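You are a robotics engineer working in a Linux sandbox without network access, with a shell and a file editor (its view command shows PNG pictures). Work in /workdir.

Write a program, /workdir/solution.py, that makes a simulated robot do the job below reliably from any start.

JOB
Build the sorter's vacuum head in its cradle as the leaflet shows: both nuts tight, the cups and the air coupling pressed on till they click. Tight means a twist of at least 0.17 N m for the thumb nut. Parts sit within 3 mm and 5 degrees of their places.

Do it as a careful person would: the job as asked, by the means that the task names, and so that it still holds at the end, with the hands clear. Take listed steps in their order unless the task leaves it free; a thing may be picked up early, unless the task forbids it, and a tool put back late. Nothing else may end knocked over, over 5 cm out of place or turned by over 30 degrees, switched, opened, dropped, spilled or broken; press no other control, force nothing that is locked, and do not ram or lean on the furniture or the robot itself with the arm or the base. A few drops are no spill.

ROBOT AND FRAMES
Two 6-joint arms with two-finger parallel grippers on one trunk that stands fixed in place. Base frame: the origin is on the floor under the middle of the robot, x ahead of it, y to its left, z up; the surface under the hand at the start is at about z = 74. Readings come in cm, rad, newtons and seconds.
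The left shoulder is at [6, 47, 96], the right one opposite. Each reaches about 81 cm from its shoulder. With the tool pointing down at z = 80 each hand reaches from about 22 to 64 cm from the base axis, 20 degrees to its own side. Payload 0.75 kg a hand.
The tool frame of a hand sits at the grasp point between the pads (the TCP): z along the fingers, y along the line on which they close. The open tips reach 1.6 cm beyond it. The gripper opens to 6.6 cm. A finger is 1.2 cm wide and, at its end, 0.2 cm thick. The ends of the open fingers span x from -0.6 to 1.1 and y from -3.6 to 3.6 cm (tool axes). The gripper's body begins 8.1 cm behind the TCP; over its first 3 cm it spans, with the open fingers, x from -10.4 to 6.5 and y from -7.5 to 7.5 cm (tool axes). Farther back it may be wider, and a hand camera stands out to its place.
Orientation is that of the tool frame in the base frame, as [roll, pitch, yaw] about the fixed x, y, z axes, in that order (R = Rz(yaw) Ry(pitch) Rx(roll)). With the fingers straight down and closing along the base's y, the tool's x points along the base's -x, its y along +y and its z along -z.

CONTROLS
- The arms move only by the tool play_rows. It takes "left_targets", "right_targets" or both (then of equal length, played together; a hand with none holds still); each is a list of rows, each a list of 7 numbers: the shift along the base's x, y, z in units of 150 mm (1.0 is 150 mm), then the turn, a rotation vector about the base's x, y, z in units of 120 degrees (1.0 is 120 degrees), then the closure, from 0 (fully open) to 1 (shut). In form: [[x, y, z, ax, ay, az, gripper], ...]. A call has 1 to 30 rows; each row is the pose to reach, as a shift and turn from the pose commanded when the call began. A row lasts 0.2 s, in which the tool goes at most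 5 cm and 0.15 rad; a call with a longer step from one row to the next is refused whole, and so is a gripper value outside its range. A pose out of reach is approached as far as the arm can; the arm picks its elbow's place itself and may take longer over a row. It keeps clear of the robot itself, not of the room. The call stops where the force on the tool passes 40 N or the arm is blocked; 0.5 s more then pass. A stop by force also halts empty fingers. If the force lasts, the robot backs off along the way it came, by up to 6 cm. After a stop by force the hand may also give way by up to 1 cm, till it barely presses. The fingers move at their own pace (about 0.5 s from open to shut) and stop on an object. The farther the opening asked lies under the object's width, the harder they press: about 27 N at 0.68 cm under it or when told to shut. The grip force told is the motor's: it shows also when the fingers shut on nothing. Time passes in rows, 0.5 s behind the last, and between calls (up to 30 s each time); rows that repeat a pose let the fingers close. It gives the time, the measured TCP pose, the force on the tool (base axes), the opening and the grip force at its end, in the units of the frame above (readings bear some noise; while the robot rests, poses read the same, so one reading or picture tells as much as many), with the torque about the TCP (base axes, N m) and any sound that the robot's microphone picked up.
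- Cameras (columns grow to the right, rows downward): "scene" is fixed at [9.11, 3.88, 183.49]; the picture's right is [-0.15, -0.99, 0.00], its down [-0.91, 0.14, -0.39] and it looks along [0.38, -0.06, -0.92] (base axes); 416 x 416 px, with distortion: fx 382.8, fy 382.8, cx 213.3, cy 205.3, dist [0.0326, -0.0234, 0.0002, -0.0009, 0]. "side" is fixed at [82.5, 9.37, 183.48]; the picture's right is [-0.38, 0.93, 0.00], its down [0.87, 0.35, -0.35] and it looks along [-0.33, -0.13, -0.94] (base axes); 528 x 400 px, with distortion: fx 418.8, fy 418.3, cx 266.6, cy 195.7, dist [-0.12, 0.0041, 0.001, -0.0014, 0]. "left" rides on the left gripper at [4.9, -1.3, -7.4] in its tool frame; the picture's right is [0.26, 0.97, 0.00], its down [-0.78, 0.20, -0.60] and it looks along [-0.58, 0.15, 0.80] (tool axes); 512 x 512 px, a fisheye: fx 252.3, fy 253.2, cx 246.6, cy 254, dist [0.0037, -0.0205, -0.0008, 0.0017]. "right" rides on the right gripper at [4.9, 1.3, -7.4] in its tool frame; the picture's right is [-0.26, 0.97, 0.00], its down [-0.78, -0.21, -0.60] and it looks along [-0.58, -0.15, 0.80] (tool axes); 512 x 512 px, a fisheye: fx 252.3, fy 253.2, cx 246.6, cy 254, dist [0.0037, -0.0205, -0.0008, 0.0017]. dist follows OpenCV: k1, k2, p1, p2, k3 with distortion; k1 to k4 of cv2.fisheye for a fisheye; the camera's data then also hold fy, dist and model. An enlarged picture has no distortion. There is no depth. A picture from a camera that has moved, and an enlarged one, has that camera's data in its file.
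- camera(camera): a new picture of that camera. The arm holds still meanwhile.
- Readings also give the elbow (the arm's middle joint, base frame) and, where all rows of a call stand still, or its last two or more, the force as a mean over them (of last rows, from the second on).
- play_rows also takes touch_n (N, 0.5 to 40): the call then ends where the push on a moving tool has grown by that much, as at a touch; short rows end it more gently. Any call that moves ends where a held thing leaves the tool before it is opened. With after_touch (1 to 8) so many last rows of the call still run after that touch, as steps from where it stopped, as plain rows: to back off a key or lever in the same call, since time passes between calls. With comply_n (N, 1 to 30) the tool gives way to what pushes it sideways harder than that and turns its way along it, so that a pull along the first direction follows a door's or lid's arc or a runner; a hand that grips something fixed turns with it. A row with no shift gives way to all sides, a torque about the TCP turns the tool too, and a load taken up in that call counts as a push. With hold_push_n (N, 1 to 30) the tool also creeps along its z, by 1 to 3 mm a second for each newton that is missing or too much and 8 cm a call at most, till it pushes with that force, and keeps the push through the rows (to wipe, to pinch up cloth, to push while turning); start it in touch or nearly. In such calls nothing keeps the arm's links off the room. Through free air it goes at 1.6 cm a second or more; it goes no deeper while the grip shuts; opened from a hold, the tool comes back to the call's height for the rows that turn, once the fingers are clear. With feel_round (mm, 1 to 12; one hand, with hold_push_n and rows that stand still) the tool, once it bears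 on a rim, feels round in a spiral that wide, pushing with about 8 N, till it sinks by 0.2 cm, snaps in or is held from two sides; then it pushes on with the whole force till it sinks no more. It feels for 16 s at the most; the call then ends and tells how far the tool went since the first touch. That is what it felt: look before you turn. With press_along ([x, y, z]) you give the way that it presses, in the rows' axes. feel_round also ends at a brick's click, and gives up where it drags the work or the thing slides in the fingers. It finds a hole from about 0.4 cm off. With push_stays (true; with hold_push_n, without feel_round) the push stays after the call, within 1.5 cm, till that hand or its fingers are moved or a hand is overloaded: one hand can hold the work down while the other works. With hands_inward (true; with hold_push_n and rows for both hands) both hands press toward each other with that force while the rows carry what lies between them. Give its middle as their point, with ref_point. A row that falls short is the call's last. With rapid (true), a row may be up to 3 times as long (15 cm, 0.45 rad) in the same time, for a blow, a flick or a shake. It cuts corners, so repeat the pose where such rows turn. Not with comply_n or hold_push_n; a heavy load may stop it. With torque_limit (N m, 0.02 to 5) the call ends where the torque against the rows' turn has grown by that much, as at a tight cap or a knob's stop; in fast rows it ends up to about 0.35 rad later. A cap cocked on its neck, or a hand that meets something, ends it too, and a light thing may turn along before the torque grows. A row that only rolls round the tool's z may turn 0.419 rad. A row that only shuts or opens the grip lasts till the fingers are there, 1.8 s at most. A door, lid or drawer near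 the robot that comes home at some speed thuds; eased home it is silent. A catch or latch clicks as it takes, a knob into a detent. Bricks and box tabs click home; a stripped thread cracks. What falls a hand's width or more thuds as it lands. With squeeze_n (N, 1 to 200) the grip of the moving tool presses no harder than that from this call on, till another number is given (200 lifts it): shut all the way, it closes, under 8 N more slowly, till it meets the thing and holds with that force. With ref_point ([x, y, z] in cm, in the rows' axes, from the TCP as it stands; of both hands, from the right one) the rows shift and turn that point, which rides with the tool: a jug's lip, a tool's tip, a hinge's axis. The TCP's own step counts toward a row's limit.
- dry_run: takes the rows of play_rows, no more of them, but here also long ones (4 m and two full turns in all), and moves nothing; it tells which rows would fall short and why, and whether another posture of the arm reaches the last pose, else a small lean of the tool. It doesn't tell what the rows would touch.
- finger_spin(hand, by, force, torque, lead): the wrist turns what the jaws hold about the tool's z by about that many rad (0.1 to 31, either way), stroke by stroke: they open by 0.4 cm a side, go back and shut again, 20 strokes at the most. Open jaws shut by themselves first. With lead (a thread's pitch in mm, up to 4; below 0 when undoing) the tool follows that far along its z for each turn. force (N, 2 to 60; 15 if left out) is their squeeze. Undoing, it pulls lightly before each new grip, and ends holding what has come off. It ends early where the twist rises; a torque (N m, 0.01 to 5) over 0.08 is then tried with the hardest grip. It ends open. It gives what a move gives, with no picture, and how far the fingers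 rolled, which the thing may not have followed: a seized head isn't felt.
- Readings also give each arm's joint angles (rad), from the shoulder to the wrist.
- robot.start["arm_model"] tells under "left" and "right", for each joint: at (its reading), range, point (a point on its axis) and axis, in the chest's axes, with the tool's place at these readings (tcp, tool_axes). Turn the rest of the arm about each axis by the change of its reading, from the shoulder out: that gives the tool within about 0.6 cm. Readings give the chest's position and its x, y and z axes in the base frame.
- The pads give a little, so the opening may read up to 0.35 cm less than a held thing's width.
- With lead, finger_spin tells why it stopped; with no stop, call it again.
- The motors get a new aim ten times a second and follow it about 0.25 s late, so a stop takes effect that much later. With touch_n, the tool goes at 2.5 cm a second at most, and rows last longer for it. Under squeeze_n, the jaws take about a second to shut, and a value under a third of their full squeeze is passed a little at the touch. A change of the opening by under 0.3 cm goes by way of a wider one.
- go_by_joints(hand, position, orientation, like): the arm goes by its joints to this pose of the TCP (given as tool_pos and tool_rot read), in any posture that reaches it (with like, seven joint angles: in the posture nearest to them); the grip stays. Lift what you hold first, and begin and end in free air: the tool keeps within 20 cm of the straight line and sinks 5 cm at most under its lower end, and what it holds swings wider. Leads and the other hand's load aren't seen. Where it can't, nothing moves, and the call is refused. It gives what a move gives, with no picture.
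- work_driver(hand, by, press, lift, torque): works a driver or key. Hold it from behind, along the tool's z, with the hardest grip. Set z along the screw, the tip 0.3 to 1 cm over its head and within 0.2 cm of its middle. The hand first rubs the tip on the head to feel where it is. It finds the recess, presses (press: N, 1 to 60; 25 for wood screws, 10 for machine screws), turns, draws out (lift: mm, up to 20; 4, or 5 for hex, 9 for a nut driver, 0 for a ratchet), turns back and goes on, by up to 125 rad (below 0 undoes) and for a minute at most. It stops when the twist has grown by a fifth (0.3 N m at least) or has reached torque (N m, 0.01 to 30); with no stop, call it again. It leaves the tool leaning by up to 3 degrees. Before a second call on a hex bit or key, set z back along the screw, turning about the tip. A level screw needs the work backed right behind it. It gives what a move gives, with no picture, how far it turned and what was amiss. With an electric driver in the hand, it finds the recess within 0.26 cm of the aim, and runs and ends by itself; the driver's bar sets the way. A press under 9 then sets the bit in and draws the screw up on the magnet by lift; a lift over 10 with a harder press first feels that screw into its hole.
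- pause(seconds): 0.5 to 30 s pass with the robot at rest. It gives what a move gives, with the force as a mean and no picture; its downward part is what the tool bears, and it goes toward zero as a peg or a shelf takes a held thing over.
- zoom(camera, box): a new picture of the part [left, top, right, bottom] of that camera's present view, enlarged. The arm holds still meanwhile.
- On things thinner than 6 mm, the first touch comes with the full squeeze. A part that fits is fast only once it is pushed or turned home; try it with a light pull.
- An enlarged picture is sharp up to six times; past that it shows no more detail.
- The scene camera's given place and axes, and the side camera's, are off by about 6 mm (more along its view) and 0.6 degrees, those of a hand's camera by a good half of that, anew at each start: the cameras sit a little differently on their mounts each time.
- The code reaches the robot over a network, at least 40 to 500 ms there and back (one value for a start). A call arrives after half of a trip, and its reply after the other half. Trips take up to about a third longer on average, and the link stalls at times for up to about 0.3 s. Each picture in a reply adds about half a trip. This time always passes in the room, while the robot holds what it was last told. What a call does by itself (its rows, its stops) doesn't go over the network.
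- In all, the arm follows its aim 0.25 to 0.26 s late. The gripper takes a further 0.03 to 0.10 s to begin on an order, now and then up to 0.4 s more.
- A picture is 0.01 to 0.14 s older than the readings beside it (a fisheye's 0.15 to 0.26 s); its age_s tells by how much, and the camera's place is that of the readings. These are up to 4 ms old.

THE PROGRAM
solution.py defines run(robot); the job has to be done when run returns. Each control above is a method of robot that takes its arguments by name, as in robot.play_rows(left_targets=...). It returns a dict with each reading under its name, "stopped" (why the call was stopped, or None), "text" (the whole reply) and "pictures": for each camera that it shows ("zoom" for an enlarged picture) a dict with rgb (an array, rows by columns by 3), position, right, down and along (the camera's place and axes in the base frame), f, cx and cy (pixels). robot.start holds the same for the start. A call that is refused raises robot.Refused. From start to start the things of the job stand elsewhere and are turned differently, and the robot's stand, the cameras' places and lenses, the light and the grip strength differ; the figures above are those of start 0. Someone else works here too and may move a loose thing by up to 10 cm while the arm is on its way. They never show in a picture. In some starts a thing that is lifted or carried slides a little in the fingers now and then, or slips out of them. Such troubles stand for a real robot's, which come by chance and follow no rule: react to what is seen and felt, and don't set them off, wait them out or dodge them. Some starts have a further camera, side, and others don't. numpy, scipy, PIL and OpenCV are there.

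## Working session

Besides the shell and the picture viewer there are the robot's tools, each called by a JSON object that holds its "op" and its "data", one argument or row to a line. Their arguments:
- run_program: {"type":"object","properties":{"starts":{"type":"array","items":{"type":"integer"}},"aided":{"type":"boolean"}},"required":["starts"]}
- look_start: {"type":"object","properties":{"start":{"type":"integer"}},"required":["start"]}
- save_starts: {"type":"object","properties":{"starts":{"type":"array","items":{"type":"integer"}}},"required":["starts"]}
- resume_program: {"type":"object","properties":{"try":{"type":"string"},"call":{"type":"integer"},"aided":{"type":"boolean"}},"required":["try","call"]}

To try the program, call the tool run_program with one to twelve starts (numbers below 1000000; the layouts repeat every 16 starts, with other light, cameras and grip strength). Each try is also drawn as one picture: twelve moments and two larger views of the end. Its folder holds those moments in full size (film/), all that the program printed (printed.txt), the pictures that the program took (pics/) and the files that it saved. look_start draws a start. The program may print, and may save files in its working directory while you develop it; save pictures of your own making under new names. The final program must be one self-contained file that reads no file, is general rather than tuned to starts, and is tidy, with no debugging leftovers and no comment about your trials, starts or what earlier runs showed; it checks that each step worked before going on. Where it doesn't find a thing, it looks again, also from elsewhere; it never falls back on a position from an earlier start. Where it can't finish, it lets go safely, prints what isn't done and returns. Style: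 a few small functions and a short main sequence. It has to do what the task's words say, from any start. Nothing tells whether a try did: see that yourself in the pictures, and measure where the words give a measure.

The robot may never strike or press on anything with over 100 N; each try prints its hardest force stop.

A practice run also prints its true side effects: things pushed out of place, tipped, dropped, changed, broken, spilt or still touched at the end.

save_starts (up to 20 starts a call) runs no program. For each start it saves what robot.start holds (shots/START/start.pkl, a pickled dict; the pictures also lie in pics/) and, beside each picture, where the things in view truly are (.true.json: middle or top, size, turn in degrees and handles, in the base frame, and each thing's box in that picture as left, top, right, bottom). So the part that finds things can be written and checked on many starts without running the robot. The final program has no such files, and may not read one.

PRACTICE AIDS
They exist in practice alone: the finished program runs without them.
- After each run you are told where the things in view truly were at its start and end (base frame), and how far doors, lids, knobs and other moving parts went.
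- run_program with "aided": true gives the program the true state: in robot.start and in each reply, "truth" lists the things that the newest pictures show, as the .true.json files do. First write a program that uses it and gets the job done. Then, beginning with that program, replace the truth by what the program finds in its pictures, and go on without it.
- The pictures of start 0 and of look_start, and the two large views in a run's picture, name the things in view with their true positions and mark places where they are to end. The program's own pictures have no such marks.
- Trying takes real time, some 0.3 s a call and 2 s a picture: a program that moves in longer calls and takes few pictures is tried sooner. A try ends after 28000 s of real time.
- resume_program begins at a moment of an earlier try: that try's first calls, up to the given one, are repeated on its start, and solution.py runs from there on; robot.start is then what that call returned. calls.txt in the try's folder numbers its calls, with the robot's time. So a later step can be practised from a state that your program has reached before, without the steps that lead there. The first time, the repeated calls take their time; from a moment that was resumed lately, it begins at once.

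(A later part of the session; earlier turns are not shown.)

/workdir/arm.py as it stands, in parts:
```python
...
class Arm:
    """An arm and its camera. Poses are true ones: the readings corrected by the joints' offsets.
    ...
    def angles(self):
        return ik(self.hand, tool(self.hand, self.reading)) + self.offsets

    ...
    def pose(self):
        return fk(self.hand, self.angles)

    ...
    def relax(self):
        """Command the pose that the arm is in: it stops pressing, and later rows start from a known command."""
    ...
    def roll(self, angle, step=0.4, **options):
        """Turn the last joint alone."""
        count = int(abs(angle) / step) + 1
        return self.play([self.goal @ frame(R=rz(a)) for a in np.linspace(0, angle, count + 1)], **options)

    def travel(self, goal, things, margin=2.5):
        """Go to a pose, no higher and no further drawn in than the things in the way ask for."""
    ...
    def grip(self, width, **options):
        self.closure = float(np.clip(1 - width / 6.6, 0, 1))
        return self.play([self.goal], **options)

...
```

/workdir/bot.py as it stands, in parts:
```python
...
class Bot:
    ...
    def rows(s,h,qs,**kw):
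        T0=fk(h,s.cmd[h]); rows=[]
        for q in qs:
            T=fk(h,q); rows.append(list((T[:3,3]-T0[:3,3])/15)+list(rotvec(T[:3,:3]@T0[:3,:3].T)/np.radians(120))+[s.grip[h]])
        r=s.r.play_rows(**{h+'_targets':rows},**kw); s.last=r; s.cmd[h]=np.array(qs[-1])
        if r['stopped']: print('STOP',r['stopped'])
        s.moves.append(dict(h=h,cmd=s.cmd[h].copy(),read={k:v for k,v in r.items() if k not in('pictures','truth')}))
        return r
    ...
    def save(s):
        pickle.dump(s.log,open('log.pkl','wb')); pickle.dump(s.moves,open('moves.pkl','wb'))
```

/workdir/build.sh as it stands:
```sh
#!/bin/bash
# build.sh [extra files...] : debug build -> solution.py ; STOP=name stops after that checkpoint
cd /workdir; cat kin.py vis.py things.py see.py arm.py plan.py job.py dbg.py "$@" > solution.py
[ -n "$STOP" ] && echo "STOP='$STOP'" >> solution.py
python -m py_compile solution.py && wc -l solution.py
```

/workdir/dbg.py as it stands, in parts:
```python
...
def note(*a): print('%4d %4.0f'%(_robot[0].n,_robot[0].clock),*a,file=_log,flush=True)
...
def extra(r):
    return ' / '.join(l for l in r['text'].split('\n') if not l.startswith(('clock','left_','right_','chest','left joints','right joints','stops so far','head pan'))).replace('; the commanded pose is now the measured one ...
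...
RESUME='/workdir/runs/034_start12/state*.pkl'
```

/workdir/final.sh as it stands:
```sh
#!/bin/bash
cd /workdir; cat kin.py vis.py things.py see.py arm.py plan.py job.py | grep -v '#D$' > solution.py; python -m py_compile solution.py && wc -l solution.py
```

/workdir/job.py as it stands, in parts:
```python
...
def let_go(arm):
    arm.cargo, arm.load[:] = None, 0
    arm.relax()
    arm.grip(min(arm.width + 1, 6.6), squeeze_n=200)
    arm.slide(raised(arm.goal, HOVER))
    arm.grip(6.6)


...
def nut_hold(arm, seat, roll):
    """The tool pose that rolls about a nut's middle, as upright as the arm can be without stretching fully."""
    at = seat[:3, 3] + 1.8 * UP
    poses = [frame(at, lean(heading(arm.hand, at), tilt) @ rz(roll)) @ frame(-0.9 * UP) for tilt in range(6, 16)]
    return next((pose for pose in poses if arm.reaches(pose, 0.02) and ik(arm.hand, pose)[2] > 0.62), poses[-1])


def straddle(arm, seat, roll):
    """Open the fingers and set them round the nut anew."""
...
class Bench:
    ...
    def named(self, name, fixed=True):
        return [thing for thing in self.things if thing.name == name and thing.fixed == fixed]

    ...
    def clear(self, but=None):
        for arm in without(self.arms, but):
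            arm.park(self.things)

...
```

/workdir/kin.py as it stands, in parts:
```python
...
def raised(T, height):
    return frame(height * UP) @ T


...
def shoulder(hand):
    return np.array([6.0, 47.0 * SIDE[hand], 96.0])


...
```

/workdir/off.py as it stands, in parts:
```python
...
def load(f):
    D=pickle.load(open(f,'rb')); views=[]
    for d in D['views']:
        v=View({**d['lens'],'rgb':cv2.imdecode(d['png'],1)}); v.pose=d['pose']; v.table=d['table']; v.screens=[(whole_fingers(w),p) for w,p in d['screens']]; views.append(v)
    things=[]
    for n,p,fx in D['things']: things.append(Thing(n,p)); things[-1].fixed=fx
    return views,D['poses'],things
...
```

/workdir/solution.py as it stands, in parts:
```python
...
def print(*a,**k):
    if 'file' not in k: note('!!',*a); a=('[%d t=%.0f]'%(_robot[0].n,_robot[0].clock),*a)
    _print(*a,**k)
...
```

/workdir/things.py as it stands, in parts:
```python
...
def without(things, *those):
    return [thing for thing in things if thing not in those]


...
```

{"op": "run_program", "data": {
  "starts": [53,55,2,3],
  "aided": true
}}

```text
start 53: the program ran to its end; ended at 967 s after 670 calls; force stops 0; side effects: none; picture: runs/053_start53/film.png
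truly, at the start (base frame, cm): manifold block middle [41.5, 30.0, 76.4], turned 61.0 degrees; brass stem middle [63.0, -23.0, 77.3], turned -90.0 degrees; brass stem middle [63.0, -27.5, 77.3], turned -90.0 degrees; brass stem middle [63.0, -32.0, 77.3], turned -90.0 degrees; brass stem middle [63.0, -36.5, 77.3], turned -90.0 degrees; keeper plate middle [63.0, 33.0, 75.8], turned -90.0 degrees; suction cup middle [48.1, -19.4, 75.3], turned -18.0 degrees; suction cup middle [41.7, -45.2, 75.3], turned -107.0 degrees; suction cup middle [40.8, -10.7, 75.3], turned 96.0 degrees; suction cup middle [49.7, -33.8, 75.3], turned -75.0 degrees; thumb nut middle [46.1, -40.0, 75.1], turned -41.0 degrees; thumb nut middle [46.1, -13.1, 75.1], turned 159.0 degrees; air coupling middle [55.4, -43.4, 76.1], turned 148.0 degrees
truly, at the end (base frame, cm): manifold block middle [58.9, -0.1, 77.6], turned -90.0 degrees; brass stem middle [63.0, -23.0, 77.3], turned -90.0 degrees; brass stem middle [63.0, -27.5, 77.3], turned -90.0 degrees; brass stem middle [63.0, -32.0, 77.3], turned -90.0 degrees; brass stem middle [63.0, -36.5, 77.3], turned -90.0 degrees; keeper plate middle [56.9, -0.1, 78.0], turned -90.0 degrees; suction cup middle [48.1, -19.4, 75.3], turned -18.0 degrees; suction cup middle [41.7, -45.2, 75.3], turned -107.0 degrees; suction cup middle [40.8, -10.7, 75.3], turned 96.0 degrees; suction cup middle [49.7, -33.8, 75.3], turned -75.0 degrees; thumb nut middle [56.9, -11.9, 79.4], turned -27.0 degrees; thumb nut middle [56.9, 11.7, 79.4], turned 61.0 degrees; air coupling middle [55.4, -43.4, 76.1], turned 148.0 degrees
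[474 t=752] NUT left lag 0.24 moment 0.18 -> 0.0 deg | lag 0.26 moment 0.21 -> 0.0 deg | lag 0.38 moment 0.34 -> 1.0 deg | lag 0.32 moment 0.25 -> 4.0 deg | lag 0.32 moment 0.25 -> 6.0 deg
[664 t=955] NUT right lag 0.28 moment 0.20 -> 0.0 deg | lag 0.21 moment 0.27 -> 0.0 deg | lag 0.25 moment 0.19 -> 0.0 deg | lag 0.21 moment 0.20 -> 0.0 deg | lag 0.22 moment 0.19 -> 0.0 deg
[668 t=960] The vacuum head is built.

start 55: the program ran to its end; ended at 1081 s after 591 calls; force stops 0; side effects: none; picture: runs/053_start55/film.png
truly, at the start (base frame, cm): manifold block middle [43.3, 42.9, 76.4], turned -40.0 degrees; brass stem middle [63.0, -23.0, 77.3], turned -90.0 degrees; brass stem middle [63.0, -27.5, 77.3], turned -90.0 degrees; brass stem middle [63.0, -32.0, 77.3], turned -90.0 degrees; brass stem middle [63.0, -36.5, 77.3], turned -90.0 degrees; keeper plate middle [63.0, 33.0, 75.8], turned -90.0 degrees; suction cup middle [54.6, -35.4, 75.3], turned 134.0 degrees; suction cup middle [68.2, -16.5, 75.3], turned -124.0 degrees; suction cup middle [39.1, -40.0, 75.3], turned 170.0 degrees; suction cup middle [52.0, -1.0, 75.3], turned 102.0 degrees; thumb nut middle [50.6, -6.4, 75.1], turned 89.0 degrees; thumb nut middle [49.9, -27.8, 75.1], turned 2.0 degrees; air coupling middle [48.1, -23.1, 76.1], turned 44.0 degrees
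truly, at the end (base frame, cm): manifold block middle [59.0, 0.0, 77.6], turned -90.0 degrees; brass stem middle [63.0, -23.0, 77.3], turned -90.0 degrees; brass stem middle [63.0, -27.5, 77.3], turned -90.0 degrees; brass stem middle [63.0, -32.0, 77.3], turned -90.0 degrees; brass stem middle [63.0, -36.5, 77.3], turned -90.0 degrees; keeper plate middle [56.9, 0.0, 78.0], turned -90.0 degrees; suction cup middle [54.6, -35.4, 75.3], turned 134.0 degrees; suction cup middle [68.2, -16.5, 75.3], turned -124.0 degrees; suction cup middle [39.1, -40.0, 75.3], turned 170.0 degrees; suction cup middle [52.0, -1.0, 75.3], turned 102.0 degrees; thumb nut middle [57.1, 11.8, 79.4], turned -80.0 degrees; thumb nut middle [56.9, -11.8, 79.4], turned -64.0 degrees; air coupling middle [48.1, -23.1, 76.1], turned 44.0 degrees
[461 t=891] NUT left lag 0.25 moment 0.23 -> 0.0 deg | lag 0.29 moment 0.23 -> 1.0 deg | lag 0.33 moment 0.20 -> 1.0 deg | lag 0.37 moment 0.31 -> 2.0 deg | lag 0.44 moment 0.29 -> 9.0 deg
[585 t=1067] NUT right lag 0.21 moment 0.15 -> 0.0 deg | lag 0.28 moment 0.16 -> 0.0 deg | lag 0.32 moment 0.20 -> 1.0 deg | lag 0.35 moment 0.27 -> 2.0 deg | lag 0.44 moment 0.34 -> 4.0 deg
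[589 t=1074] The vacuum head is built.

start 2: the program ran to its end; ended at 927 s after 624 calls; force stops 0; side effects: none; picture: runs/053_start2/film.png
truly, at the start (base frame, cm): manifold block middle [47.0, 9.8, 76.4], turned -110.0 degrees; brass stem middle [63.0, -23.0, 77.3], turned -90.0 degrees; brass stem middle [63.0, -27.5, 77.3], turned -90.0 degrees; brass stem middle [63.0, -32.0, 77.3], turned -90.0 degrees; brass stem middle [63.0, -36.5, 77.3], turned -90.0 degrees; keeper plate middle [63.0, 33.0, 75.8], turned -90.0 degrees; suction cup middle [38.0, -9.0, 75.3], turned -85.0 degrees; suction cup middle [44.8, -44.4, 75.3], turned -17.0 degrees; suction cup middle [38.9, -26.4, 75.3], turned 99.0 degrees; suction cup middle [42.4, -18.0, 75.3], turned 173.0 degrees; thumb nut middle [55.3, -45.4, 75.1], turned 47.0 degrees; thumb nut middle [56.3, -19.9, 75.1], turned -180.0 degrees; air coupling middle [56.2, -25.2, 76.1], turned 108.0 degrees
truly, at the end (base frame, cm): manifold block middle [59.0, 0.0, 77.6], turned -90.0 degrees; brass stem middle [63.0, -23.0, 77.3], turned -90.0 degrees; brass stem middle [63.0, -27.5, 77.3], turned -90.0 degrees; brass stem middle [63.0, -32.0, 77.3], turned -90.0 degrees; brass stem middle [63.0, -36.5, 77.3], turned -90.0 degrees; keeper plate middle [57.0, 0.0, 78.0], turned -90.0 degrees; suction cup middle [38.0, -9.0, 75.3], turned -85.0 degrees; suction cup middle [44.8, -44.4, 75.3], turned -17.0 degrees; suction cup middle [38.9, -26.4, 75.3], turned 99.0 degrees; suction cup middle [42.4, -18.0, 75.3], turned 173.0 degrees; thumb nut middle [57.1, 11.8, 79.4], turned 82.0 degrees; thumb nut middle [57.0, -11.8, 79.4], turned 125.0 degrees; air coupling middle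 [56.2, -25.2, 76.1], turned 108.0 degrees
[538 t=830] NUT left lag 0.22 moment 0.16 -> 0.0 deg | lag 0.25 moment 0.24 -> 1.0 deg | lag 0.30 moment 0.24 -> 2.0 deg | lag 0.32 moment 0.22 -> 3.0 deg | lag 0.33 moment 0.21 -> 4.0 deg
[618 t=916] NUT right lag 0.27 moment 0.23 -> 0.0 deg | lag 0.26 moment 0.20 -> 0.0 deg | lag 0.34 moment 0.32 -> 1.0 deg | lag 0.37 moment 0.30 -> 1.0 deg | lag 0.49 moment 0.38 -> 2.0 deg
[622 t=920] The vacuum head is built.

start 3: the program ran to its end; ended at 999 s after 702 calls; force stops 0; side effects: none; picture: runs/053_start3/film.png
truly, at the start (base frame, cm): manifold block middle [42.4, 31.0, 76.4], turned -66.0 degrees; brass stem middle [63.0, -23.0, 77.3], turned -90.0 degrees; brass stem middle [63.0, -27.5, 77.3], turned -90.0 degrees; brass stem middle [63.0, -32.0, 77.3], turned -90.0 degrees; brass stem middle [63.0, -36.5, 77.3], turned -90.0 degrees; keeper plate middle [63.0, 33.0, 75.8], turned -90.0 degrees; suction cup middle [42.4, -5.2, 75.3], turned 123.0 degrees; suction cup middle [69.0, -16.0, 75.3], turned -117.0 degrees; suction cup middle [51.1, -1.8, 75.3], turned -162.0 degrees; suction cup middle [55.3, -42.3, 75.3], turned 101.0 degrees; thumb nut middle [55.6, -31.5, 75.1], turned -156.0 degrees; thumb nut middle [44.5, -42.0, 75.1], turned -74.0 degrees; air coupling middle [63.6, -49.9, 76.1], turned 63.0 degrees
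truly, at the end (base frame, cm): manifold block middle [59.0, 0.0, 77.6], turned -90.0 degrees; brass stem middle [63.0, -23.0, 77.3], turned -90.0 degrees; brass stem middle [63.0, -27.5, 77.3], turned -90.0 degrees; brass stem middle [63.0, -32.0, 77.3], turned -90.0 degrees; brass stem middle [63.0, -36.5, 77.3], turned -90.0 degrees; keeper plate middle [56.9, 0.0, 78.0], turned -90.0 degrees; suction cup middle [42.4, -5.2, 75.3], turned 123.0 degrees; suction cup middle [69.0, -16.0, 75.3], turned -117.0 degrees; suction cup middle [51.1, -1.8, 75.3], turned -162.0 degrees; suction cup middle [55.3, -42.3, 75.3], turned 101.0 degrees; thumb nut middle [56.9, -11.8, 79.4], turned -115.0 degrees; thumb nut middle [57.1, 11.8, 79.4], turned -81.0 degrees; air coupling middle [63.6, -49.9, 76.1], turned 63.0 degrees
[122 t=210] the fingers missed the nut; trying again
[545 t=832] NUT left lag 0.22 moment 0.19 -> 0.0 deg | lag 0.30 moment 0.14 -> 1.0 deg | lag 0.36 moment 0.19 -> 1.0 deg | lag 0.42 moment 0.34 -> 4.0 deg | lag 0.42 moment 0.32 -> 6.0 deg
[696 t=988] NUT right lag 0.21 moment 0.18 -> 0.0 deg | lag 0.29 moment 0.20 -> 1.0 deg | lag 0.32 moment 0.25 -> 2.0 deg | lag 0.35 moment 0.25 -> 2.0 deg | lag 0.40 moment 0.35 -> 4.0 deg
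[700 t=992] The vacuum head is built.
```

```bash
cd /workdir && cp keep/solution_052.py solution.py && cat > tq.py <<'E'
import pickle,numpy as np,sys
from scipy.spatial.transform import Rotation as Ro
np.set_printoptions(precision=2,suppress=True,linewidth=170)
for run in sys.argv[1:]:
    L=pickle.load(open(f'runs/{run}/calls.pkl','rb')); print('==',run)
    out=[]
    for n,k,kw,r in L:
        if k!='play_rows': continue
        h='left' if 'left_targets' in kw else 'right'; rows=np.array(kw[h+'_targets'])
        R=Ro.from_euler('xyz',r[h+'_tool_rot']).as_matrix(); z=R[:,2]
        turn=rows[-1,3:6]*np.radians(120)
        if np.linalg.norm(rows[-1,:3])<0.002 and np.linalg.norm(turn)>0.005 and abs(turn@z)>0.95*np.linalg.norm(turn):
            out.append((n,h[0],turn@z,rows[-1,6],np.dot(r[h+'_moment'],z),r[h+'_joint angles'][-1],r[h+'_width'],r[h+'_grip_force']))
    for h in 'lr':
        o=np.array([x[2:] for x in out if x[1]==h])
        for name,m in (('free back',(o[:,0]<-2)&(o[:,1]<0.9)),('stroke',(o[:,0]>2)&(o[:,1]>0.9)),('firm',(abs(o[:,0]-0.05)<0.012)&(o[:,1]>0.9))):
            print(h,name,'mean %.3f'%o[m,2].mean(),'grip %.1f'%o[m,5].mean(),o[m,2])
E
python tq.py 053_start53 053_start55 053_start2 053_start3; grep -h "firm\|stroke" runs/053_start55/log.txt | cut -c1-60
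```

```text
== 053_start53
l free back mean -0.003 grip 0.1 [ 0.03  0.01 -0.01  0.01 -0.01  0.   -0.01  0.02 -0.01 -0.01 -0.03  0.   -0.03  0.03 -0.04]
l stroke mean -0.039 grip 9.4 [ 0.02 -0.07 -0.05  0.02 -0.01 -0.06 -0.01 -0.06 -0.06 -0.03 -0.03 -0.03 -0.01 -0.06 -0.04 -0.14]
l firm mean -0.186 grip 18.5 [-0.06 -0.07 -0.1  -0.11 -0.12 -0.17 -0.18 -0.18 -0.19 -0.26 -0.29 -0.27 -0.29 -0.32]
r free back mean 0.016 grip 0.0 [ 0.05 -0.03  0.04  0.07 -0.01 -0.01  0.01 -0.    0.02  0.03  0.02  0.03 -0.02  0.04  0.01]
r stroke mean -0.056 grip 11.1 [-0.05 -0.   -0.07 -0.04 -0.03  0.03 -0.11 -0.04 -0.07 -0.02 -0.06 -0.05 -0.05 -0.05 -0.04 -0.24]
r firm mean -0.289 grip 19.9 [-0.21 -0.27 -0.26 -0.33 -0.33 -0.36 -0.4  -0.3  -0.37 -0.27 -0.28 -0.24 -0.22 -0.21]
== 053_start55
l free back mean 0.003 grip 0.0 [-0.    0.   -0.01  0.02  0.05 -0.05  0.04  0.02  0.02 -0.01  0.02 -0.01  0.01  0.   -0.03 -0.02  0.  ]
l stroke mean -0.053 grip 10.1 [ 0.02 -0.06 -0.05 -0.02 -0.03 -0.09 -0.06 -0.09 -0.06 -0.05  0.   -0.02 -0.09 -0.08 -0.02 -0.1  -0.09 -0.05]
l firm mean -0.235 grip 19.4 [-0.23 -0.28 -0.33 -0.12 -0.13 -0.12 -0.14 -0.24 -0.25 -0.34 -0.29 -0.33 -0.33 -0.16]
r free back mean 0.010 grip 0.1 [ 0.    0.03  0.01  0.05  0.02  0.03 -0.02  0.01 -0.03  0.02  0.01  0.01 -0.01  0.    0.02]
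r stroke mean -0.038 grip 11.0 [-0.06 -0.03 -0.05 -0.04 -0.06 -0.06 -0.03 -0.08 -0.04 -0.02 -0.01 -0.02 -0.05 -0.04 -0.06  0.05]
r firm mean -0.239 grip 20.0 [-0.27 -0.27 -0.34 -0.31 -0.34 -0.33 -0.29 -0.24 -0.28 -0.14 -0.09 -0.04 -0.22 -0.18]
== 053_start2
l free back mean -0.004 grip 0.1 [-0.01  0.    0.01 -0.01  0.02  0.01 -0.02 -0.02  0.01 -0.03 -0.01 -0.01 -0.02  0.01  0.01]
l stroke mean -0.057 grip 9.7 [-0.05 -0.04 -0.03 -0.02 -0.08 -0.07 -0.02 -0.02 -0.08 -0.05 -0.03 -0.03 -0.04 -0.08 -0.05 -0.2 ]
l firm mean -0.287 grip 26.1 [-0.09 -0.2  -0.17 -0.23 -0.27 -0.33 -0.38 -0.38 -0.41 -0.41]
r free back mean 0.007 grip 0.1 [ 0.03  0.03 -0.02  0.01  0.04  0.04  0.04  0.01  0.02  0.   -0.01  0.01 -0.05  0.01 -0.01 -0.06 -0.01  0.04  0.02]
r stroke mean -0.067 grip 9.4 [-0.06 -0.02 -0.06 -0.06 -0.07 -0.02 -0.08 -0.04 -0.02 -0.04 -0.05 -0.05 -0.04 -0.05 -0.06 -0.08 -0.12 -0.15 -0.06 -0.2 ]
r firm mean -0.242 grip 26.0 [-0.28 -0.34 -0.36 -0.37 -0.31 -0.31 -0.28 -0.26 -0.21 -0.15 -0.13 -0.06 -0.13 -0.2 ]
== 053_start3
l free back mean 0.005 grip 0.1 [ 0.   -0.    0.02  0.04  0.04  0.02 -0.01 -0.01 -0.   -0.02 -0.02  0.02  0.03 -0.01 -0.01]
l stroke mean -0.038 grip 10.3 [-0.07 -0.04 -0.05 -0.01 -0.05 -0.06  0.01 -0.05 -0.   -0.09 -0.04 -0.01 -0.04 -0.08 -0.05 -0.06  0.05]
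l firm mean -0.147 grip 22.0 [-0.05 -0.02 -0.05  0.   -0.06 -0.03 -0.04 -0.05 -0.07 -0.09 -0.06 -0.01 -0.05 -0.05 -0.27 -0.27 -0.25 -0.26 -0.13 -0.12 -0.11 -0.21 -0.25 -0.25 -0.37 -0.42 -0.43]
r free back mean 0.007 grip 0.0 [ 0.01 -0.01 -0.03  0.03  0.02  0.02 -0.02 -0.01 -0.02  0.05  0.01  0.02  0.01  0.03  0.02 -0.02  0.01]
r stroke mean -0.048 grip 10.7 [ 0.01  0.01 -0.03 -0.05 -0.04 -0.06 -0.07 -0.06 -0.08 -0.04 -0.04 -0.05 -0.01 -0.02 -0.04 -0.08 -0.05 -0.18]
r firm mean -0.265 grip 22.1 [-0.21 -0.23 -0.25 -0.29 -0.34 -0.3  -0.29 -0.2  -0.24 -0.22 -0.22 -0.18 -0.11 -0.08 -0.23 -0.27 -0.35 -0.38 -0.47 -0.44]
 146  300 stroke 0 twist 0.05 l [-0.01 -0.17 0.68 | 0.1 0.1 
 150  309 stroke 1 twist 0.11 l [-0.07 0.02 0.08 | -0.0 0.2 
 154  319 stroke 2 twist 0.06 l [-0.02 0.05 0.04 | -0.1 0.3 
 158  328 stroke 3 twist 0.07 l [-0.06 -0.05 0.06 | -0.0 0.1
 162  338 stroke 4 twist 0.08 l [0.03 0.11 -0.11 | 0.1 0.2 0
 166  347 stroke 5 twist 0.11 l [-0.04 0.06 -0.19 | 0.1 0.1 
 170  357 stroke 6 twist 0.07 l [0.10 0.05 0.07 | -0.2 -0.1 
 174  366 stroke 7 twist 0.09 l [0.06 -0.08 0.30 | -0.3 -0.2
 178  376 stroke 8 twist 0.09 l [0.04 0.09 -0.04 | -0.0 0.1 
 182  384 stroke 9 twist 0.09 l [0.01 -0.06 -0.01 | -0.1 0.2
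 186  394 stroke 10 twist 0.05 l [-0.06 0.07 -0.04 | 0.1 0.2
 190  404 stroke 11 twist 0.08 l [-0.04 -0.05 0.01 | -0.1 0.
 194  413 stroke 12 twist 0.08 l [-0.06 0.02 -0.03 | -0.0 0.
 198  423 stroke 13 twist 0.11 l [-0.17 0.02 -0.18 | 0.0 0.4
 202  432 stroke 14 twist 0.08 l [-0.10 0.06 0.04 | 0.0 0.3 
 206  442 stroke 15 twist 0.09 l [-0.01 -0.01 0.01 | -0.0 0.
 210  451 stroke 16 twist 0.15 l [-0.10 0.02 0.17 | -0.1 0.2
 214  464 stroke 17 twist 0.10 l [0.39 0.93 -0.21 | 0.3 0.3 
 235  494 firm [0.32 0.34 0.35 0.25 0.2  0.19 0.2  0.29 0.34
 277  570 stroke 0 twist 0.08 r [0.16 -0.27 0.24 | -0.0 0.2 
 281  579 stroke 1 twist 0.13 r [0.12 -0.18 0.10 | -0.2 -0.1
 285  589 stroke 2 twist 0.08 r [0.04 -0.21 0.15 | -0.2 0.2 
 289  598 stroke 3 twist 0.08 r [0.09 -0.21 0.04 | -0.0 -0.1
 293  608 stroke 4 twist 0.13 r [0.11 -0.21 0.10 | -0.3 -0.1
 297  618 stroke 5 twist 0.11 r [0.08 -0.22 0.01 | -0.2 -0.0
 301  628 stroke 6 twist 0.10 r [-0.09 -0.15 -0.07 | -0.2 0.
 305  638 stroke 7 twist 0.15 r [-0.03 -0.15 -0.13 | -0.1 0.
 309  648 stroke 8 twist 0.12 r [-0.03 -0.17 -0.31 | -0.2 0.
 313  658 stroke 9 twist 0.06 r [-0.02 -0.11 -0.25 | -0.2 0.
 317  669 stroke 10 twist 0.08 r [-0.00 -0.17 -0.20 | -0.3 0
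 321  678 stroke 11 twist 0.06 r [-0.02 -0.11 -0.35 | -0.1 0
 325  688 stroke 12 twist 0.09 r [0.08 -0.23 0.04 | -0.5 0.0
 329  698 stroke 13 twist 0.11 r [0.07 -0.21 0.15 | -0.3 0.1
 333  708 stroke 14 twist 0.09 r [0.07 -0.21 -0.10 | -0.2 -0
 338  719 stroke 15 twist 0.07 r [-0.01 -0.01 0.01 | -0.0 0.
 359  749 firm [0.36 0.34 0.42 0.38 0.42 0.39 0.39 0.32 0.38
```

```bash
cd /workdir && cat > chk2.py <<'E'

# debug: resumed after the nuts; each is twisted up to a torque stop and its true turn is read
Arm.clicked=False
def true_turn(arm,seat):
    truth=arm.robot.camera(camera=arm.hand)['truth']; truth=truth['things'] if isinstance(truth,dict) else truth
    for t in truth:
        if t['name']=='thumb nut' and norm(np.array(t['centre'][:2])-seat[:2,3])<1: return t['yaw']
def probe(bench,nut):
    seat=nut.pose; arm=min(bench.arms,key=lambda a: norm(nut.at-shoulder(a.hand))); bench.clear(but=arm)
    arm.travel(raised(nut_hold(arm,seat,-1.3),2.5),without(bench.things,nut)); straddle(arm,seat,-0.4)
    first=true_turn(arm,seat); out=[]
    for level in (0.17,0.21,0.25,0.3):
        straddle(arm,seat,-0.4); arm.grip(0,squeeze_n=24); q0=arm.angles[5]
        stopped=arm.roll(0.23,0.01,torque_limit=level); r=arm.last; m=abs(np.dot(r[arm.hand+'_moment'],arm.pose[:3,2])); went=arm.angles[5]-q0; tw=arm.twist
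        note(level,extra(r))
        arm.relax(); arm.grip(3.5); now=true_turn(arm,seat)
        out.append('\n  limit %.2f: %s went %.3f moment %.2f lag %.2f -> %s deg'%(level,str(stopped)[:60],went,m,tw,None if None in(first,now) else (first-now+180)%360-180))
    print('NUT',arm.hand,*out); let_go(arm)
def build(bench):
    for nut in bench.named('nut'): probe(bench,nut)
KEEP=False; RESUME='/workdir/runs/047_start5[35]/state*.pkl'
E
./build.sh chk2.py; grep "done nut" runs/047_start5[35]/log.txt
```

```text
1707 solution.py
runs/047_start53/log.txt: 361  655 == done nut real 1099
runs/047_start53/log.txt: 484  874 == done nut real 1469
runs/047_start55/log.txt: 359  741 == done nut real 1109
runs/047_start55/log.txt: 504 1038 == done nut real 1556
```

{"op": "resume_program", "data": {
  "try": "047_start53",
  "call": 484,
  "aided": true
}}

```text
start 53: the program ran to its end; ended at 1065 s after 119 calls; force stops 0; side effects: none; picture: runs/054_start53/film.png
truly, at the start (base frame, cm): manifold block middle [41.5, 30.0, 76.4], turned 61.0 degrees; brass stem middle [63.0, -23.0, 77.3], turned -90.0 degrees; brass stem middle [63.0, -27.5, 77.3], turned -90.0 degrees; brass stem middle [63.0, -32.0, 77.3], turned -90.0 degrees; brass stem middle [63.0, -36.5, 77.3], turned -90.0 degrees; keeper plate middle [63.0, 33.0, 75.8], turned -90.0 degrees; suction cup middle [48.1, -19.4, 75.3], turned -18.0 degrees; suction cup middle [41.7, -45.2, 75.3], turned -107.0 degrees; suction cup middle [40.8, -10.7, 75.3], turned 96.0 degrees; suction cup middle [49.7, -33.8, 75.3], turned -75.0 degrees; thumb nut middle [46.1, -40.0, 75.1], turned -41.0 degrees; thumb nut middle [46.1, -13.1, 75.1], turned 159.0 degrees; air coupling middle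 [55.4, -43.4, 76.1], turned 148.0 degrees
truly, at the end (base frame, cm): manifold block middle [59.0, 0.0, 77.6], turned -90.0 degrees; brass stem middle [57.0, 2.3, 78.9], turned -42.0 degrees; brass stem middle [57.0, -6.8, 78.9], turned -62.0 degrees; brass stem middle [57.0, -2.3, 78.9], turned -57.0 degrees; keeper plate middle [56.9, 0.1, 78.0], turned -90.0 degrees; suction cup middle [48.1, -19.4, 75.3], turned -18.0 degrees; suction cup middle [41.7, -45.2, 75.3], turned -107.0 degrees; suction cup middle [40.8, -10.7, 75.3], turned 96.0 degrees; suction cup middle [49.7, -33.8, 75.3], turned -75.0 degrees; thumb nut middle [56.9, -11.8, 79.4], turned -23.0 degrees; thumb nut middle [57.0, 11.8, 79.4], turned 71.0 degrees; air coupling middle [61.4, 0.0, 78.8], turned 69.0 degrees
[538 t=960] NUT right 
  limit 0.17: False went 0.201 moment 0.17 lag 0.23 -> 1.0 deg 
  limit 0.21: False went 0.214 moment 0.15 lag 0.19 -> 1.0 deg 
  limit 0.25: False went 0.203 moment 0.21 lag 0.30 -> 1.0 deg 
  limit 0.30: False went 0.205 moment 0.16 lag 0.26 -> 1.0 deg
[597 t=1054] NUT left 
  limit 0.17: False went 0.213 moment 0.12 lag 0.18 -> 0.0 deg 
  limit 0.21: False went 0.235 moment 0.01 lag 0.03 -> 1.0 deg 
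  limit 0.25: False went 0.226 moment 0.03 lag 0.08 -> 2.0 deg 
  limit 0.30: False went 0.214 moment 0.15 lag 0.20 -> 3.0 deg
[601 t=1058] The vacuum head is built.
```

```bash
cd /workdir && ./final.sh && md5sum solution.py keep/solution_052.py
```

```text
1566 solution.py
9370eb579bebeb7844cfb71b224161ca  solution.py
9370eb579bebeb7844cfb71b224161ca  keep/solution_052.py
```

{"op": "run_program", "data": {
  "starts": [76,109,78,79]
}}

```text
start 76: the program ran to its end; ended at 1147 s after 589 calls; force stops 0; side effects: none; picture: runs/055_start76/film.png
truly, at the start (base frame, cm): manifold block middle [38.8, 40.4, 76.4], turned 24.0 degrees; brass stem middle [63.0, -23.0, 77.3], turned -90.0 degrees; brass stem middle [63.0, -27.5, 77.3], turned -90.0 degrees; brass stem middle [63.0, -32.0, 77.3], turned -90.0 degrees; brass stem middle [63.0, -36.5, 77.3], turned -90.0 degrees; keeper plate middle [63.0, 33.0, 75.8], turned -90.0 degrees; suction cup middle [44.5, -36.9, 75.3], turned -28.0 degrees; suction cup middle [52.2, -32.8, 75.3], turned 84.0 degrees; suction cup middle [72.9, -40.6, 75.3], turned 78.0 degrees; suction cup middle [73.7, -47.1, 75.3], turned -66.0 degrees; thumb nut middle [45.1, -8.4, 75.1], turned 136.0 degrees; thumb nut middle [54.3, -25.9, 75.1], turned -144.0 degrees; air coupling middle [58.4, -19.1, 76.1], turned 110.0 degrees
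truly, at the end (base frame, cm): manifold block middle [59.0, 0.0, 77.6], turned -90.0 degrees; brass stem middle [57.1, 6.9, 78.9], turned -12.0 degrees; brass stem middle [57.0, 2.3, 78.9], turned 8.0 degrees; brass stem middle [57.0, -2.3, 78.9], turned -34.0 degrees; brass stem middle [57.0, -6.9, 78.9], turned -57.0 degrees; keeper plate middle [57.0, 0.0, 78.0], turned -90.0 degrees; suction cup middle [57.0, -6.9, 81.9], turned -159.0 degrees; suction cup middle [57.0, -2.3, 81.9], turned -115.0 degrees; suction cup middle [57.1, 6.9, 81.9], turned 161.0 degrees; suction cup middle [57.0, 2.3, 81.9], turned -5.0 degrees; thumb nut middle [57.0, 11.8, 79.4], turned 125.0 degrees; thumb nut middle [57.0, -11.8, 79.4], turned -160.0 degrees; air coupling middle [61.4, 0.0, 78.8], turned 161.0 degrees
The vacuum head is built.

start 109: the program ran to its end; ended at 1176 s after 600 calls; force stops 0; side effects: none; picture: runs/055_start109/film.png
truly, at the start (base frame, cm): manifold block middle [42.1, 20.3, 76.4], turned 4.0 degrees; brass stem middle [63.0, -23.0, 77.3], turned -90.0 degrees; brass stem middle [63.0, -27.5, 77.3], turned -90.0 degrees; brass stem middle [63.0, -32.0, 77.3], turned -90.0 degrees; brass stem middle [63.0, -36.5, 77.3], turned -90.0 degrees; keeper plate middle [63.0, 33.0, 75.8], turned -90.0 degrees; suction cup middle [40.0, -21.7, 75.3], turned -165.0 degrees; suction cup middle [58.6, -45.3, 75.3], turned 58.0 degrees; suction cup middle [38.4, -47.8, 75.3], turned -23.0 degrees; suction cup middle [49.0, -46.2, 75.3], turned -165.0 degrees; thumb nut middle [55.8, -35.2, 75.1], turned -23.0 degrees; thumb nut middle [50.7, -37.1, 75.1], turned -31.0 degrees; air coupling middle [47.7, -12.1, 76.1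], turned -100.0 degrees
truly, at the end (base frame, cm): manifold block middle [59.0, 0.0, 77.6], turned -90.0 degrees; brass stem middle [57.0, 6.9, 78.9], turned -11.0 degrees; brass stem middle [57.0, 2.3, 78.9], turned 4.0 degrees; brass stem middle [57.0, -6.9, 78.9], turned -57.0 degrees; brass stem middle [57.0, -2.3, 78.9], turned -36.0 degrees; keeper plate middle [57.0, 0.0, 78.0], turned -90.0 degrees; suction cup middle [57.0, 6.9, 81.9], turned -15.0 degrees; suction cup middle [57.0, -2.3, 81.9], turned 60.0 degrees; suction cup middle [57.0, -6.9, 81.9], turned -143.0 degrees; suction cup middle [57.0, 2.3, 81.9], turned 6.0 degrees; thumb nut middle [57.1, -11.8, 79.4], turned -30.0 degrees; thumb nut middle [57.0, 11.8, 79.4], turned -5.0 degrees; air coupling middle [61.4, 0.0, 78.8], turned -77.0 degrees
The vacuum head is built.

start 78: the program ran to its end; ended at 1099 s after 655 calls; force stops 0; side effects: none; picture: runs/055_start78/film.png
truly, at the start (base frame, cm): manifold block middle [39.6, 22.7, 76.4], turned -136.0 degrees; brass stem middle [63.0, -23.0, 77.3], turned -90.0 degrees; brass stem middle [63.0, -27.5, 77.3], turned -90.0 degrees; brass stem middle [63.0, -32.0, 77.3], turned -90.0 degrees; brass stem middle [63.0, -36.5, 77.3], turned -90.0 degrees; keeper plate middle [63.0, 33.0, 75.8], turned -90.0 degrees; suction cup middle [45.7, -48.5, 75.3], turned 15.0 degrees; suction cup middle [65.0, -13.7, 75.3], turned -78.0 degrees; suction cup middle [40.6, 6.9, 75.3], turned -76.0 degrees; suction cup middle [36.9, -39.2, 75.3], turned 80.0 degrees; thumb nut middle [47.3, -11.5, 75.1], turned -161.0 degrees; thumb nut middle [45.3, -38.1, 75.1], turned -73.0 degrees; air coupling middle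 [38.5, -11.2, 76.1], turned 47.0 degrees
truly, at the end (base frame, cm): manifold block middle [59.1, 0.1, 77.6], turned -90.0 degrees; brass stem middle [57.0, 2.3, 78.9], turned -39.0 degrees; brass stem middle [57.0, -2.3, 78.9], turned -59.0 degrees; brass stem middle [57.1, -6.8, 78.9], turned -69.0 degrees; brass stem middle [57.0, 6.9, 78.9], turned -129.0 degrees; keeper plate middle [57.0, 0.0, 78.0], turned -90.0 degrees; suction cup middle [57.0, 2.3, 81.9], turned 176.0 degrees; suction cup middle [57.1, -6.8, 81.9], turned -45.0 degrees; suction cup middle [57.0, 6.9, 81.9], turned -69.0 degrees; suction cup middle [57.0, -2.3, 81.9], turned -50.0 degrees; thumb nut middle [57.0, 11.9, 79.4], turned -77.0 degrees; thumb nut middle [57.1, -11.7, 79.4], turned -103.0 degrees; air coupling middle [61.5, 0.1, 78.8], turned 99.0 degrees
The vacuum head is built.

start 79: the program ran to its end; ended at 1090 s after 625 calls; force stops 0; side effects: none; picture: runs/055_start79/film.png
truly, at the start (base frame, cm): manifold block middle [37.8, 20.3, 76.4], turned 78.0 degrees; brass stem middle [63.0, -23.0, 77.3], turned -90.0 degrees; brass stem middle [63.0, -27.5, 77.3], turned -90.0 degrees; brass stem middle [63.0, -32.0, 77.3], turned -90.0 degrees; brass stem middle [63.0, -36.5, 77.3], turned -90.0 degrees; keeper plate middle [63.0, 33.0, 75.8], turned -90.0 degrees; suction cup middle [74.2, -36.8, 75.3], turned -5.0 degrees; suction cup middle [48.9, -8.3, 75.3], turned -128.0 degrees; suction cup middle [65.1, -10.8, 75.3], turned -42.0 degrees; suction cup middle [34.8, -18.7, 75.3], turned 26.0 degrees; thumb nut middle [44.7, -41.1, 75.1], turned -114.0 degrees; thumb nut middle [48.9, 8.6, 75.1], turned -87.0 degrees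; air coupling middle [48.3, -30.7, 76.1], turned 37.0 degrees
truly, at the end (base frame, cm): manifold block middle [59.1, -0.1, 77.6], turned -90.0 degrees; brass stem middle [57.1, 2.2, 78.9], turned -36.0 degrees; brass stem middle [57.1, -7.0, 78.9], turned -59.0 degrees; brass stem middle [57.1, -2.4, 78.9], turned -59.0 degrees; brass stem middle [57.1, 6.8, 78.9], turned -126.0 degrees; keeper plate middle [57.0, -0.1, 78.0], turned -90.0 degrees; suction cup middle [57.1, 2.2, 81.9], turned 33.0 degrees; suction cup middle [57.1, 6.8, 81.9], turned -119.0 degrees; suction cup middle [57.1, -7.0, 81.9], turned 19.0 degrees; suction cup middle [57.1, -2.4, 81.9], turned -133.0 degrees; thumb nut middle [57.1, -11.9, 79.4], turned -147.0 degrees; thumb nut middle [57.1, 11.7, 79.4], turned -127.0 degrees; air coupling middle [61.5, -0.1, 78.8], turned -73.0 degrees
The vacuum head is built.
```

```bash
cd /workdir && md5sum solution.py runs/055_start79/solution.py runs/052_start64/solution.py && cat runs/052_start*/printed.txt runs/055_start*/printed.txt | sort | uniq -c && python - <<'E'
import glob
from PIL import Image, ImageDraw
runs=sorted(glob.glob('runs/052_start*'))+sorted(glob.glob('runs/055_start*'))
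M=Image.new('RGB',(4*360,4*360))
for i,r in enumerate(runs):
    im=Image.open(sorted(glob.glob(r+'/film/*.png'))[-1]).convert('RGB'); w,h=im.size
    im=im.crop((int(.1*w),int(.08*h),int(.85*w),int(.83*h))).resize((360,360),Image.LANCZOS)
    ImageDraw.Draw(im).text((5,5),r.split('_')[-1],fill=(255,0,0)); M.paste(im,(i%4*360,i//4*360))
M.save('ends.png')
E
```

```text
9370eb579bebeb7844cfb71b224161ca  solution.py
9370eb579bebeb7844cfb71b224161ca  runs/055_start79/solution.py
9370eb579bebeb7844cfb71b224161ca  runs/052_start64/solution.py
     16 The vacuum head is built.
      1 the nut is not where it was; trying again
```

View /workdir/ends.png

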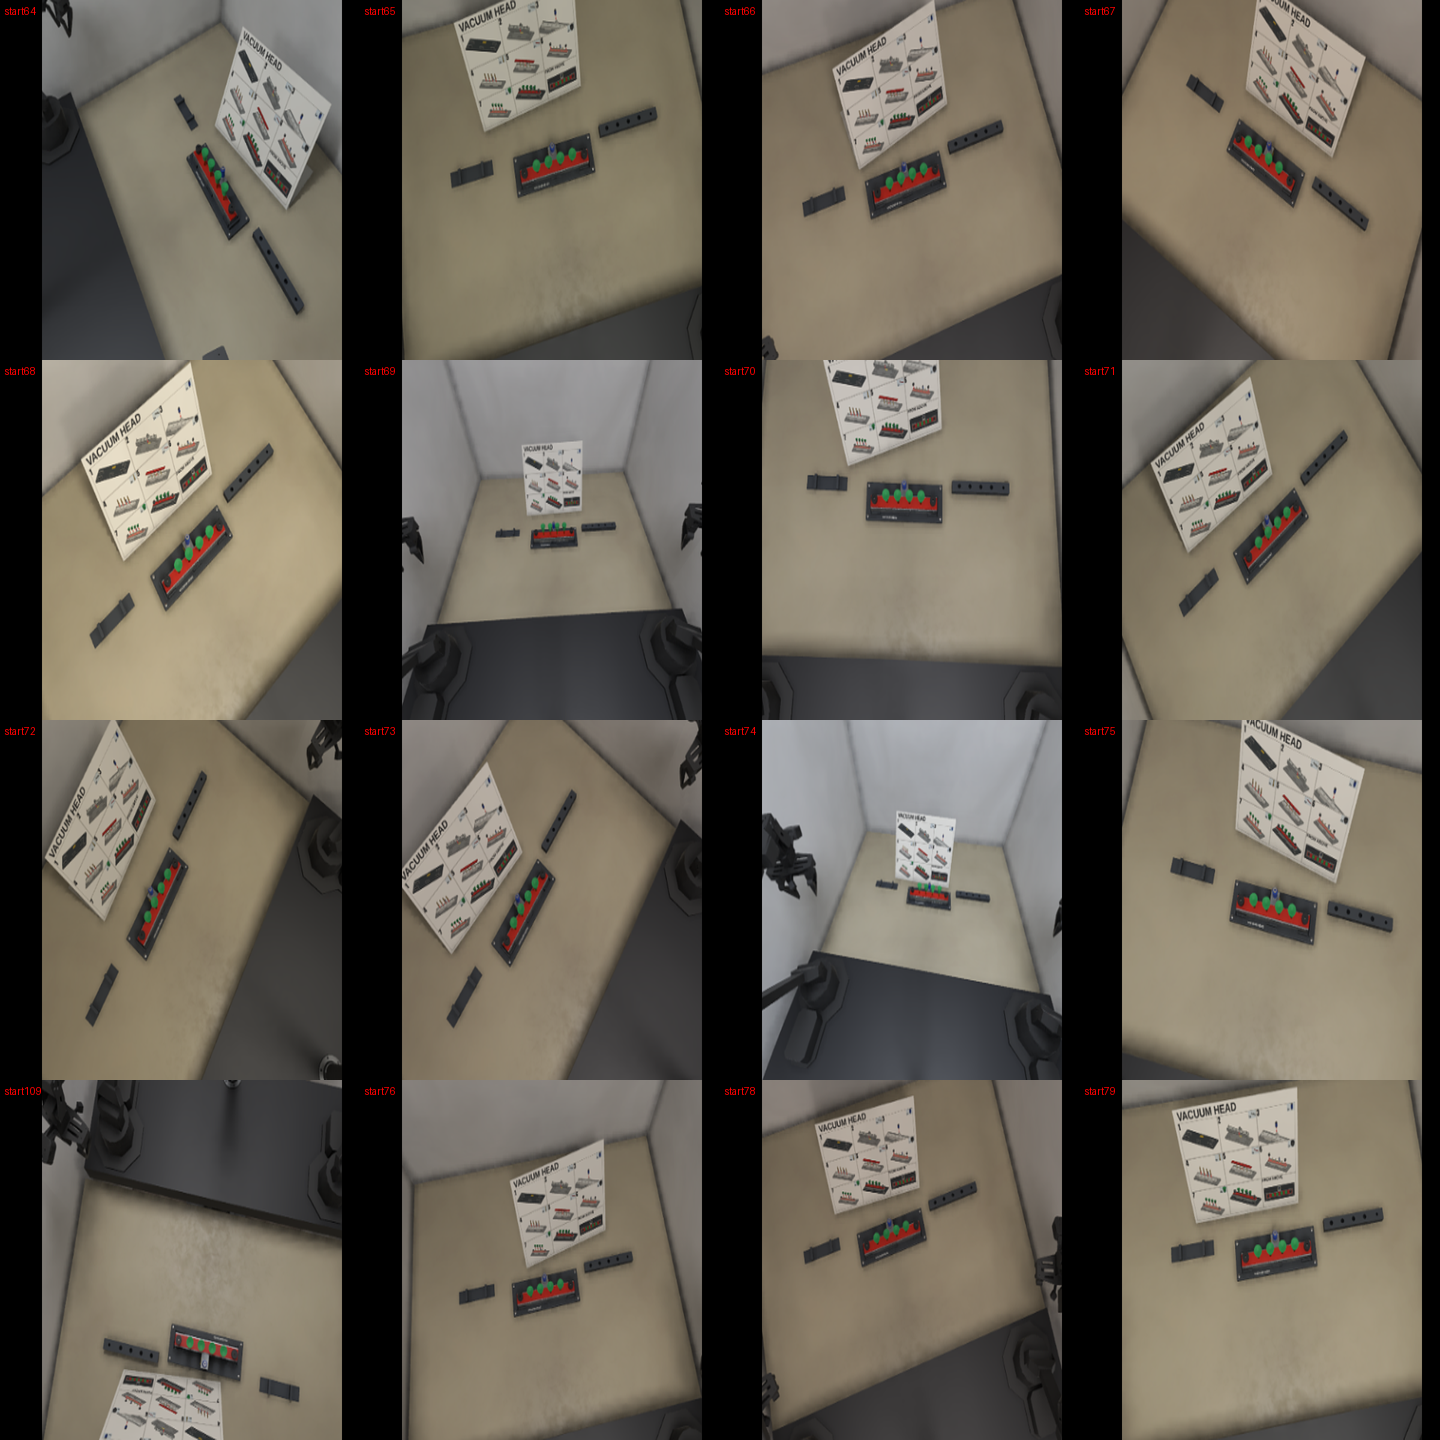

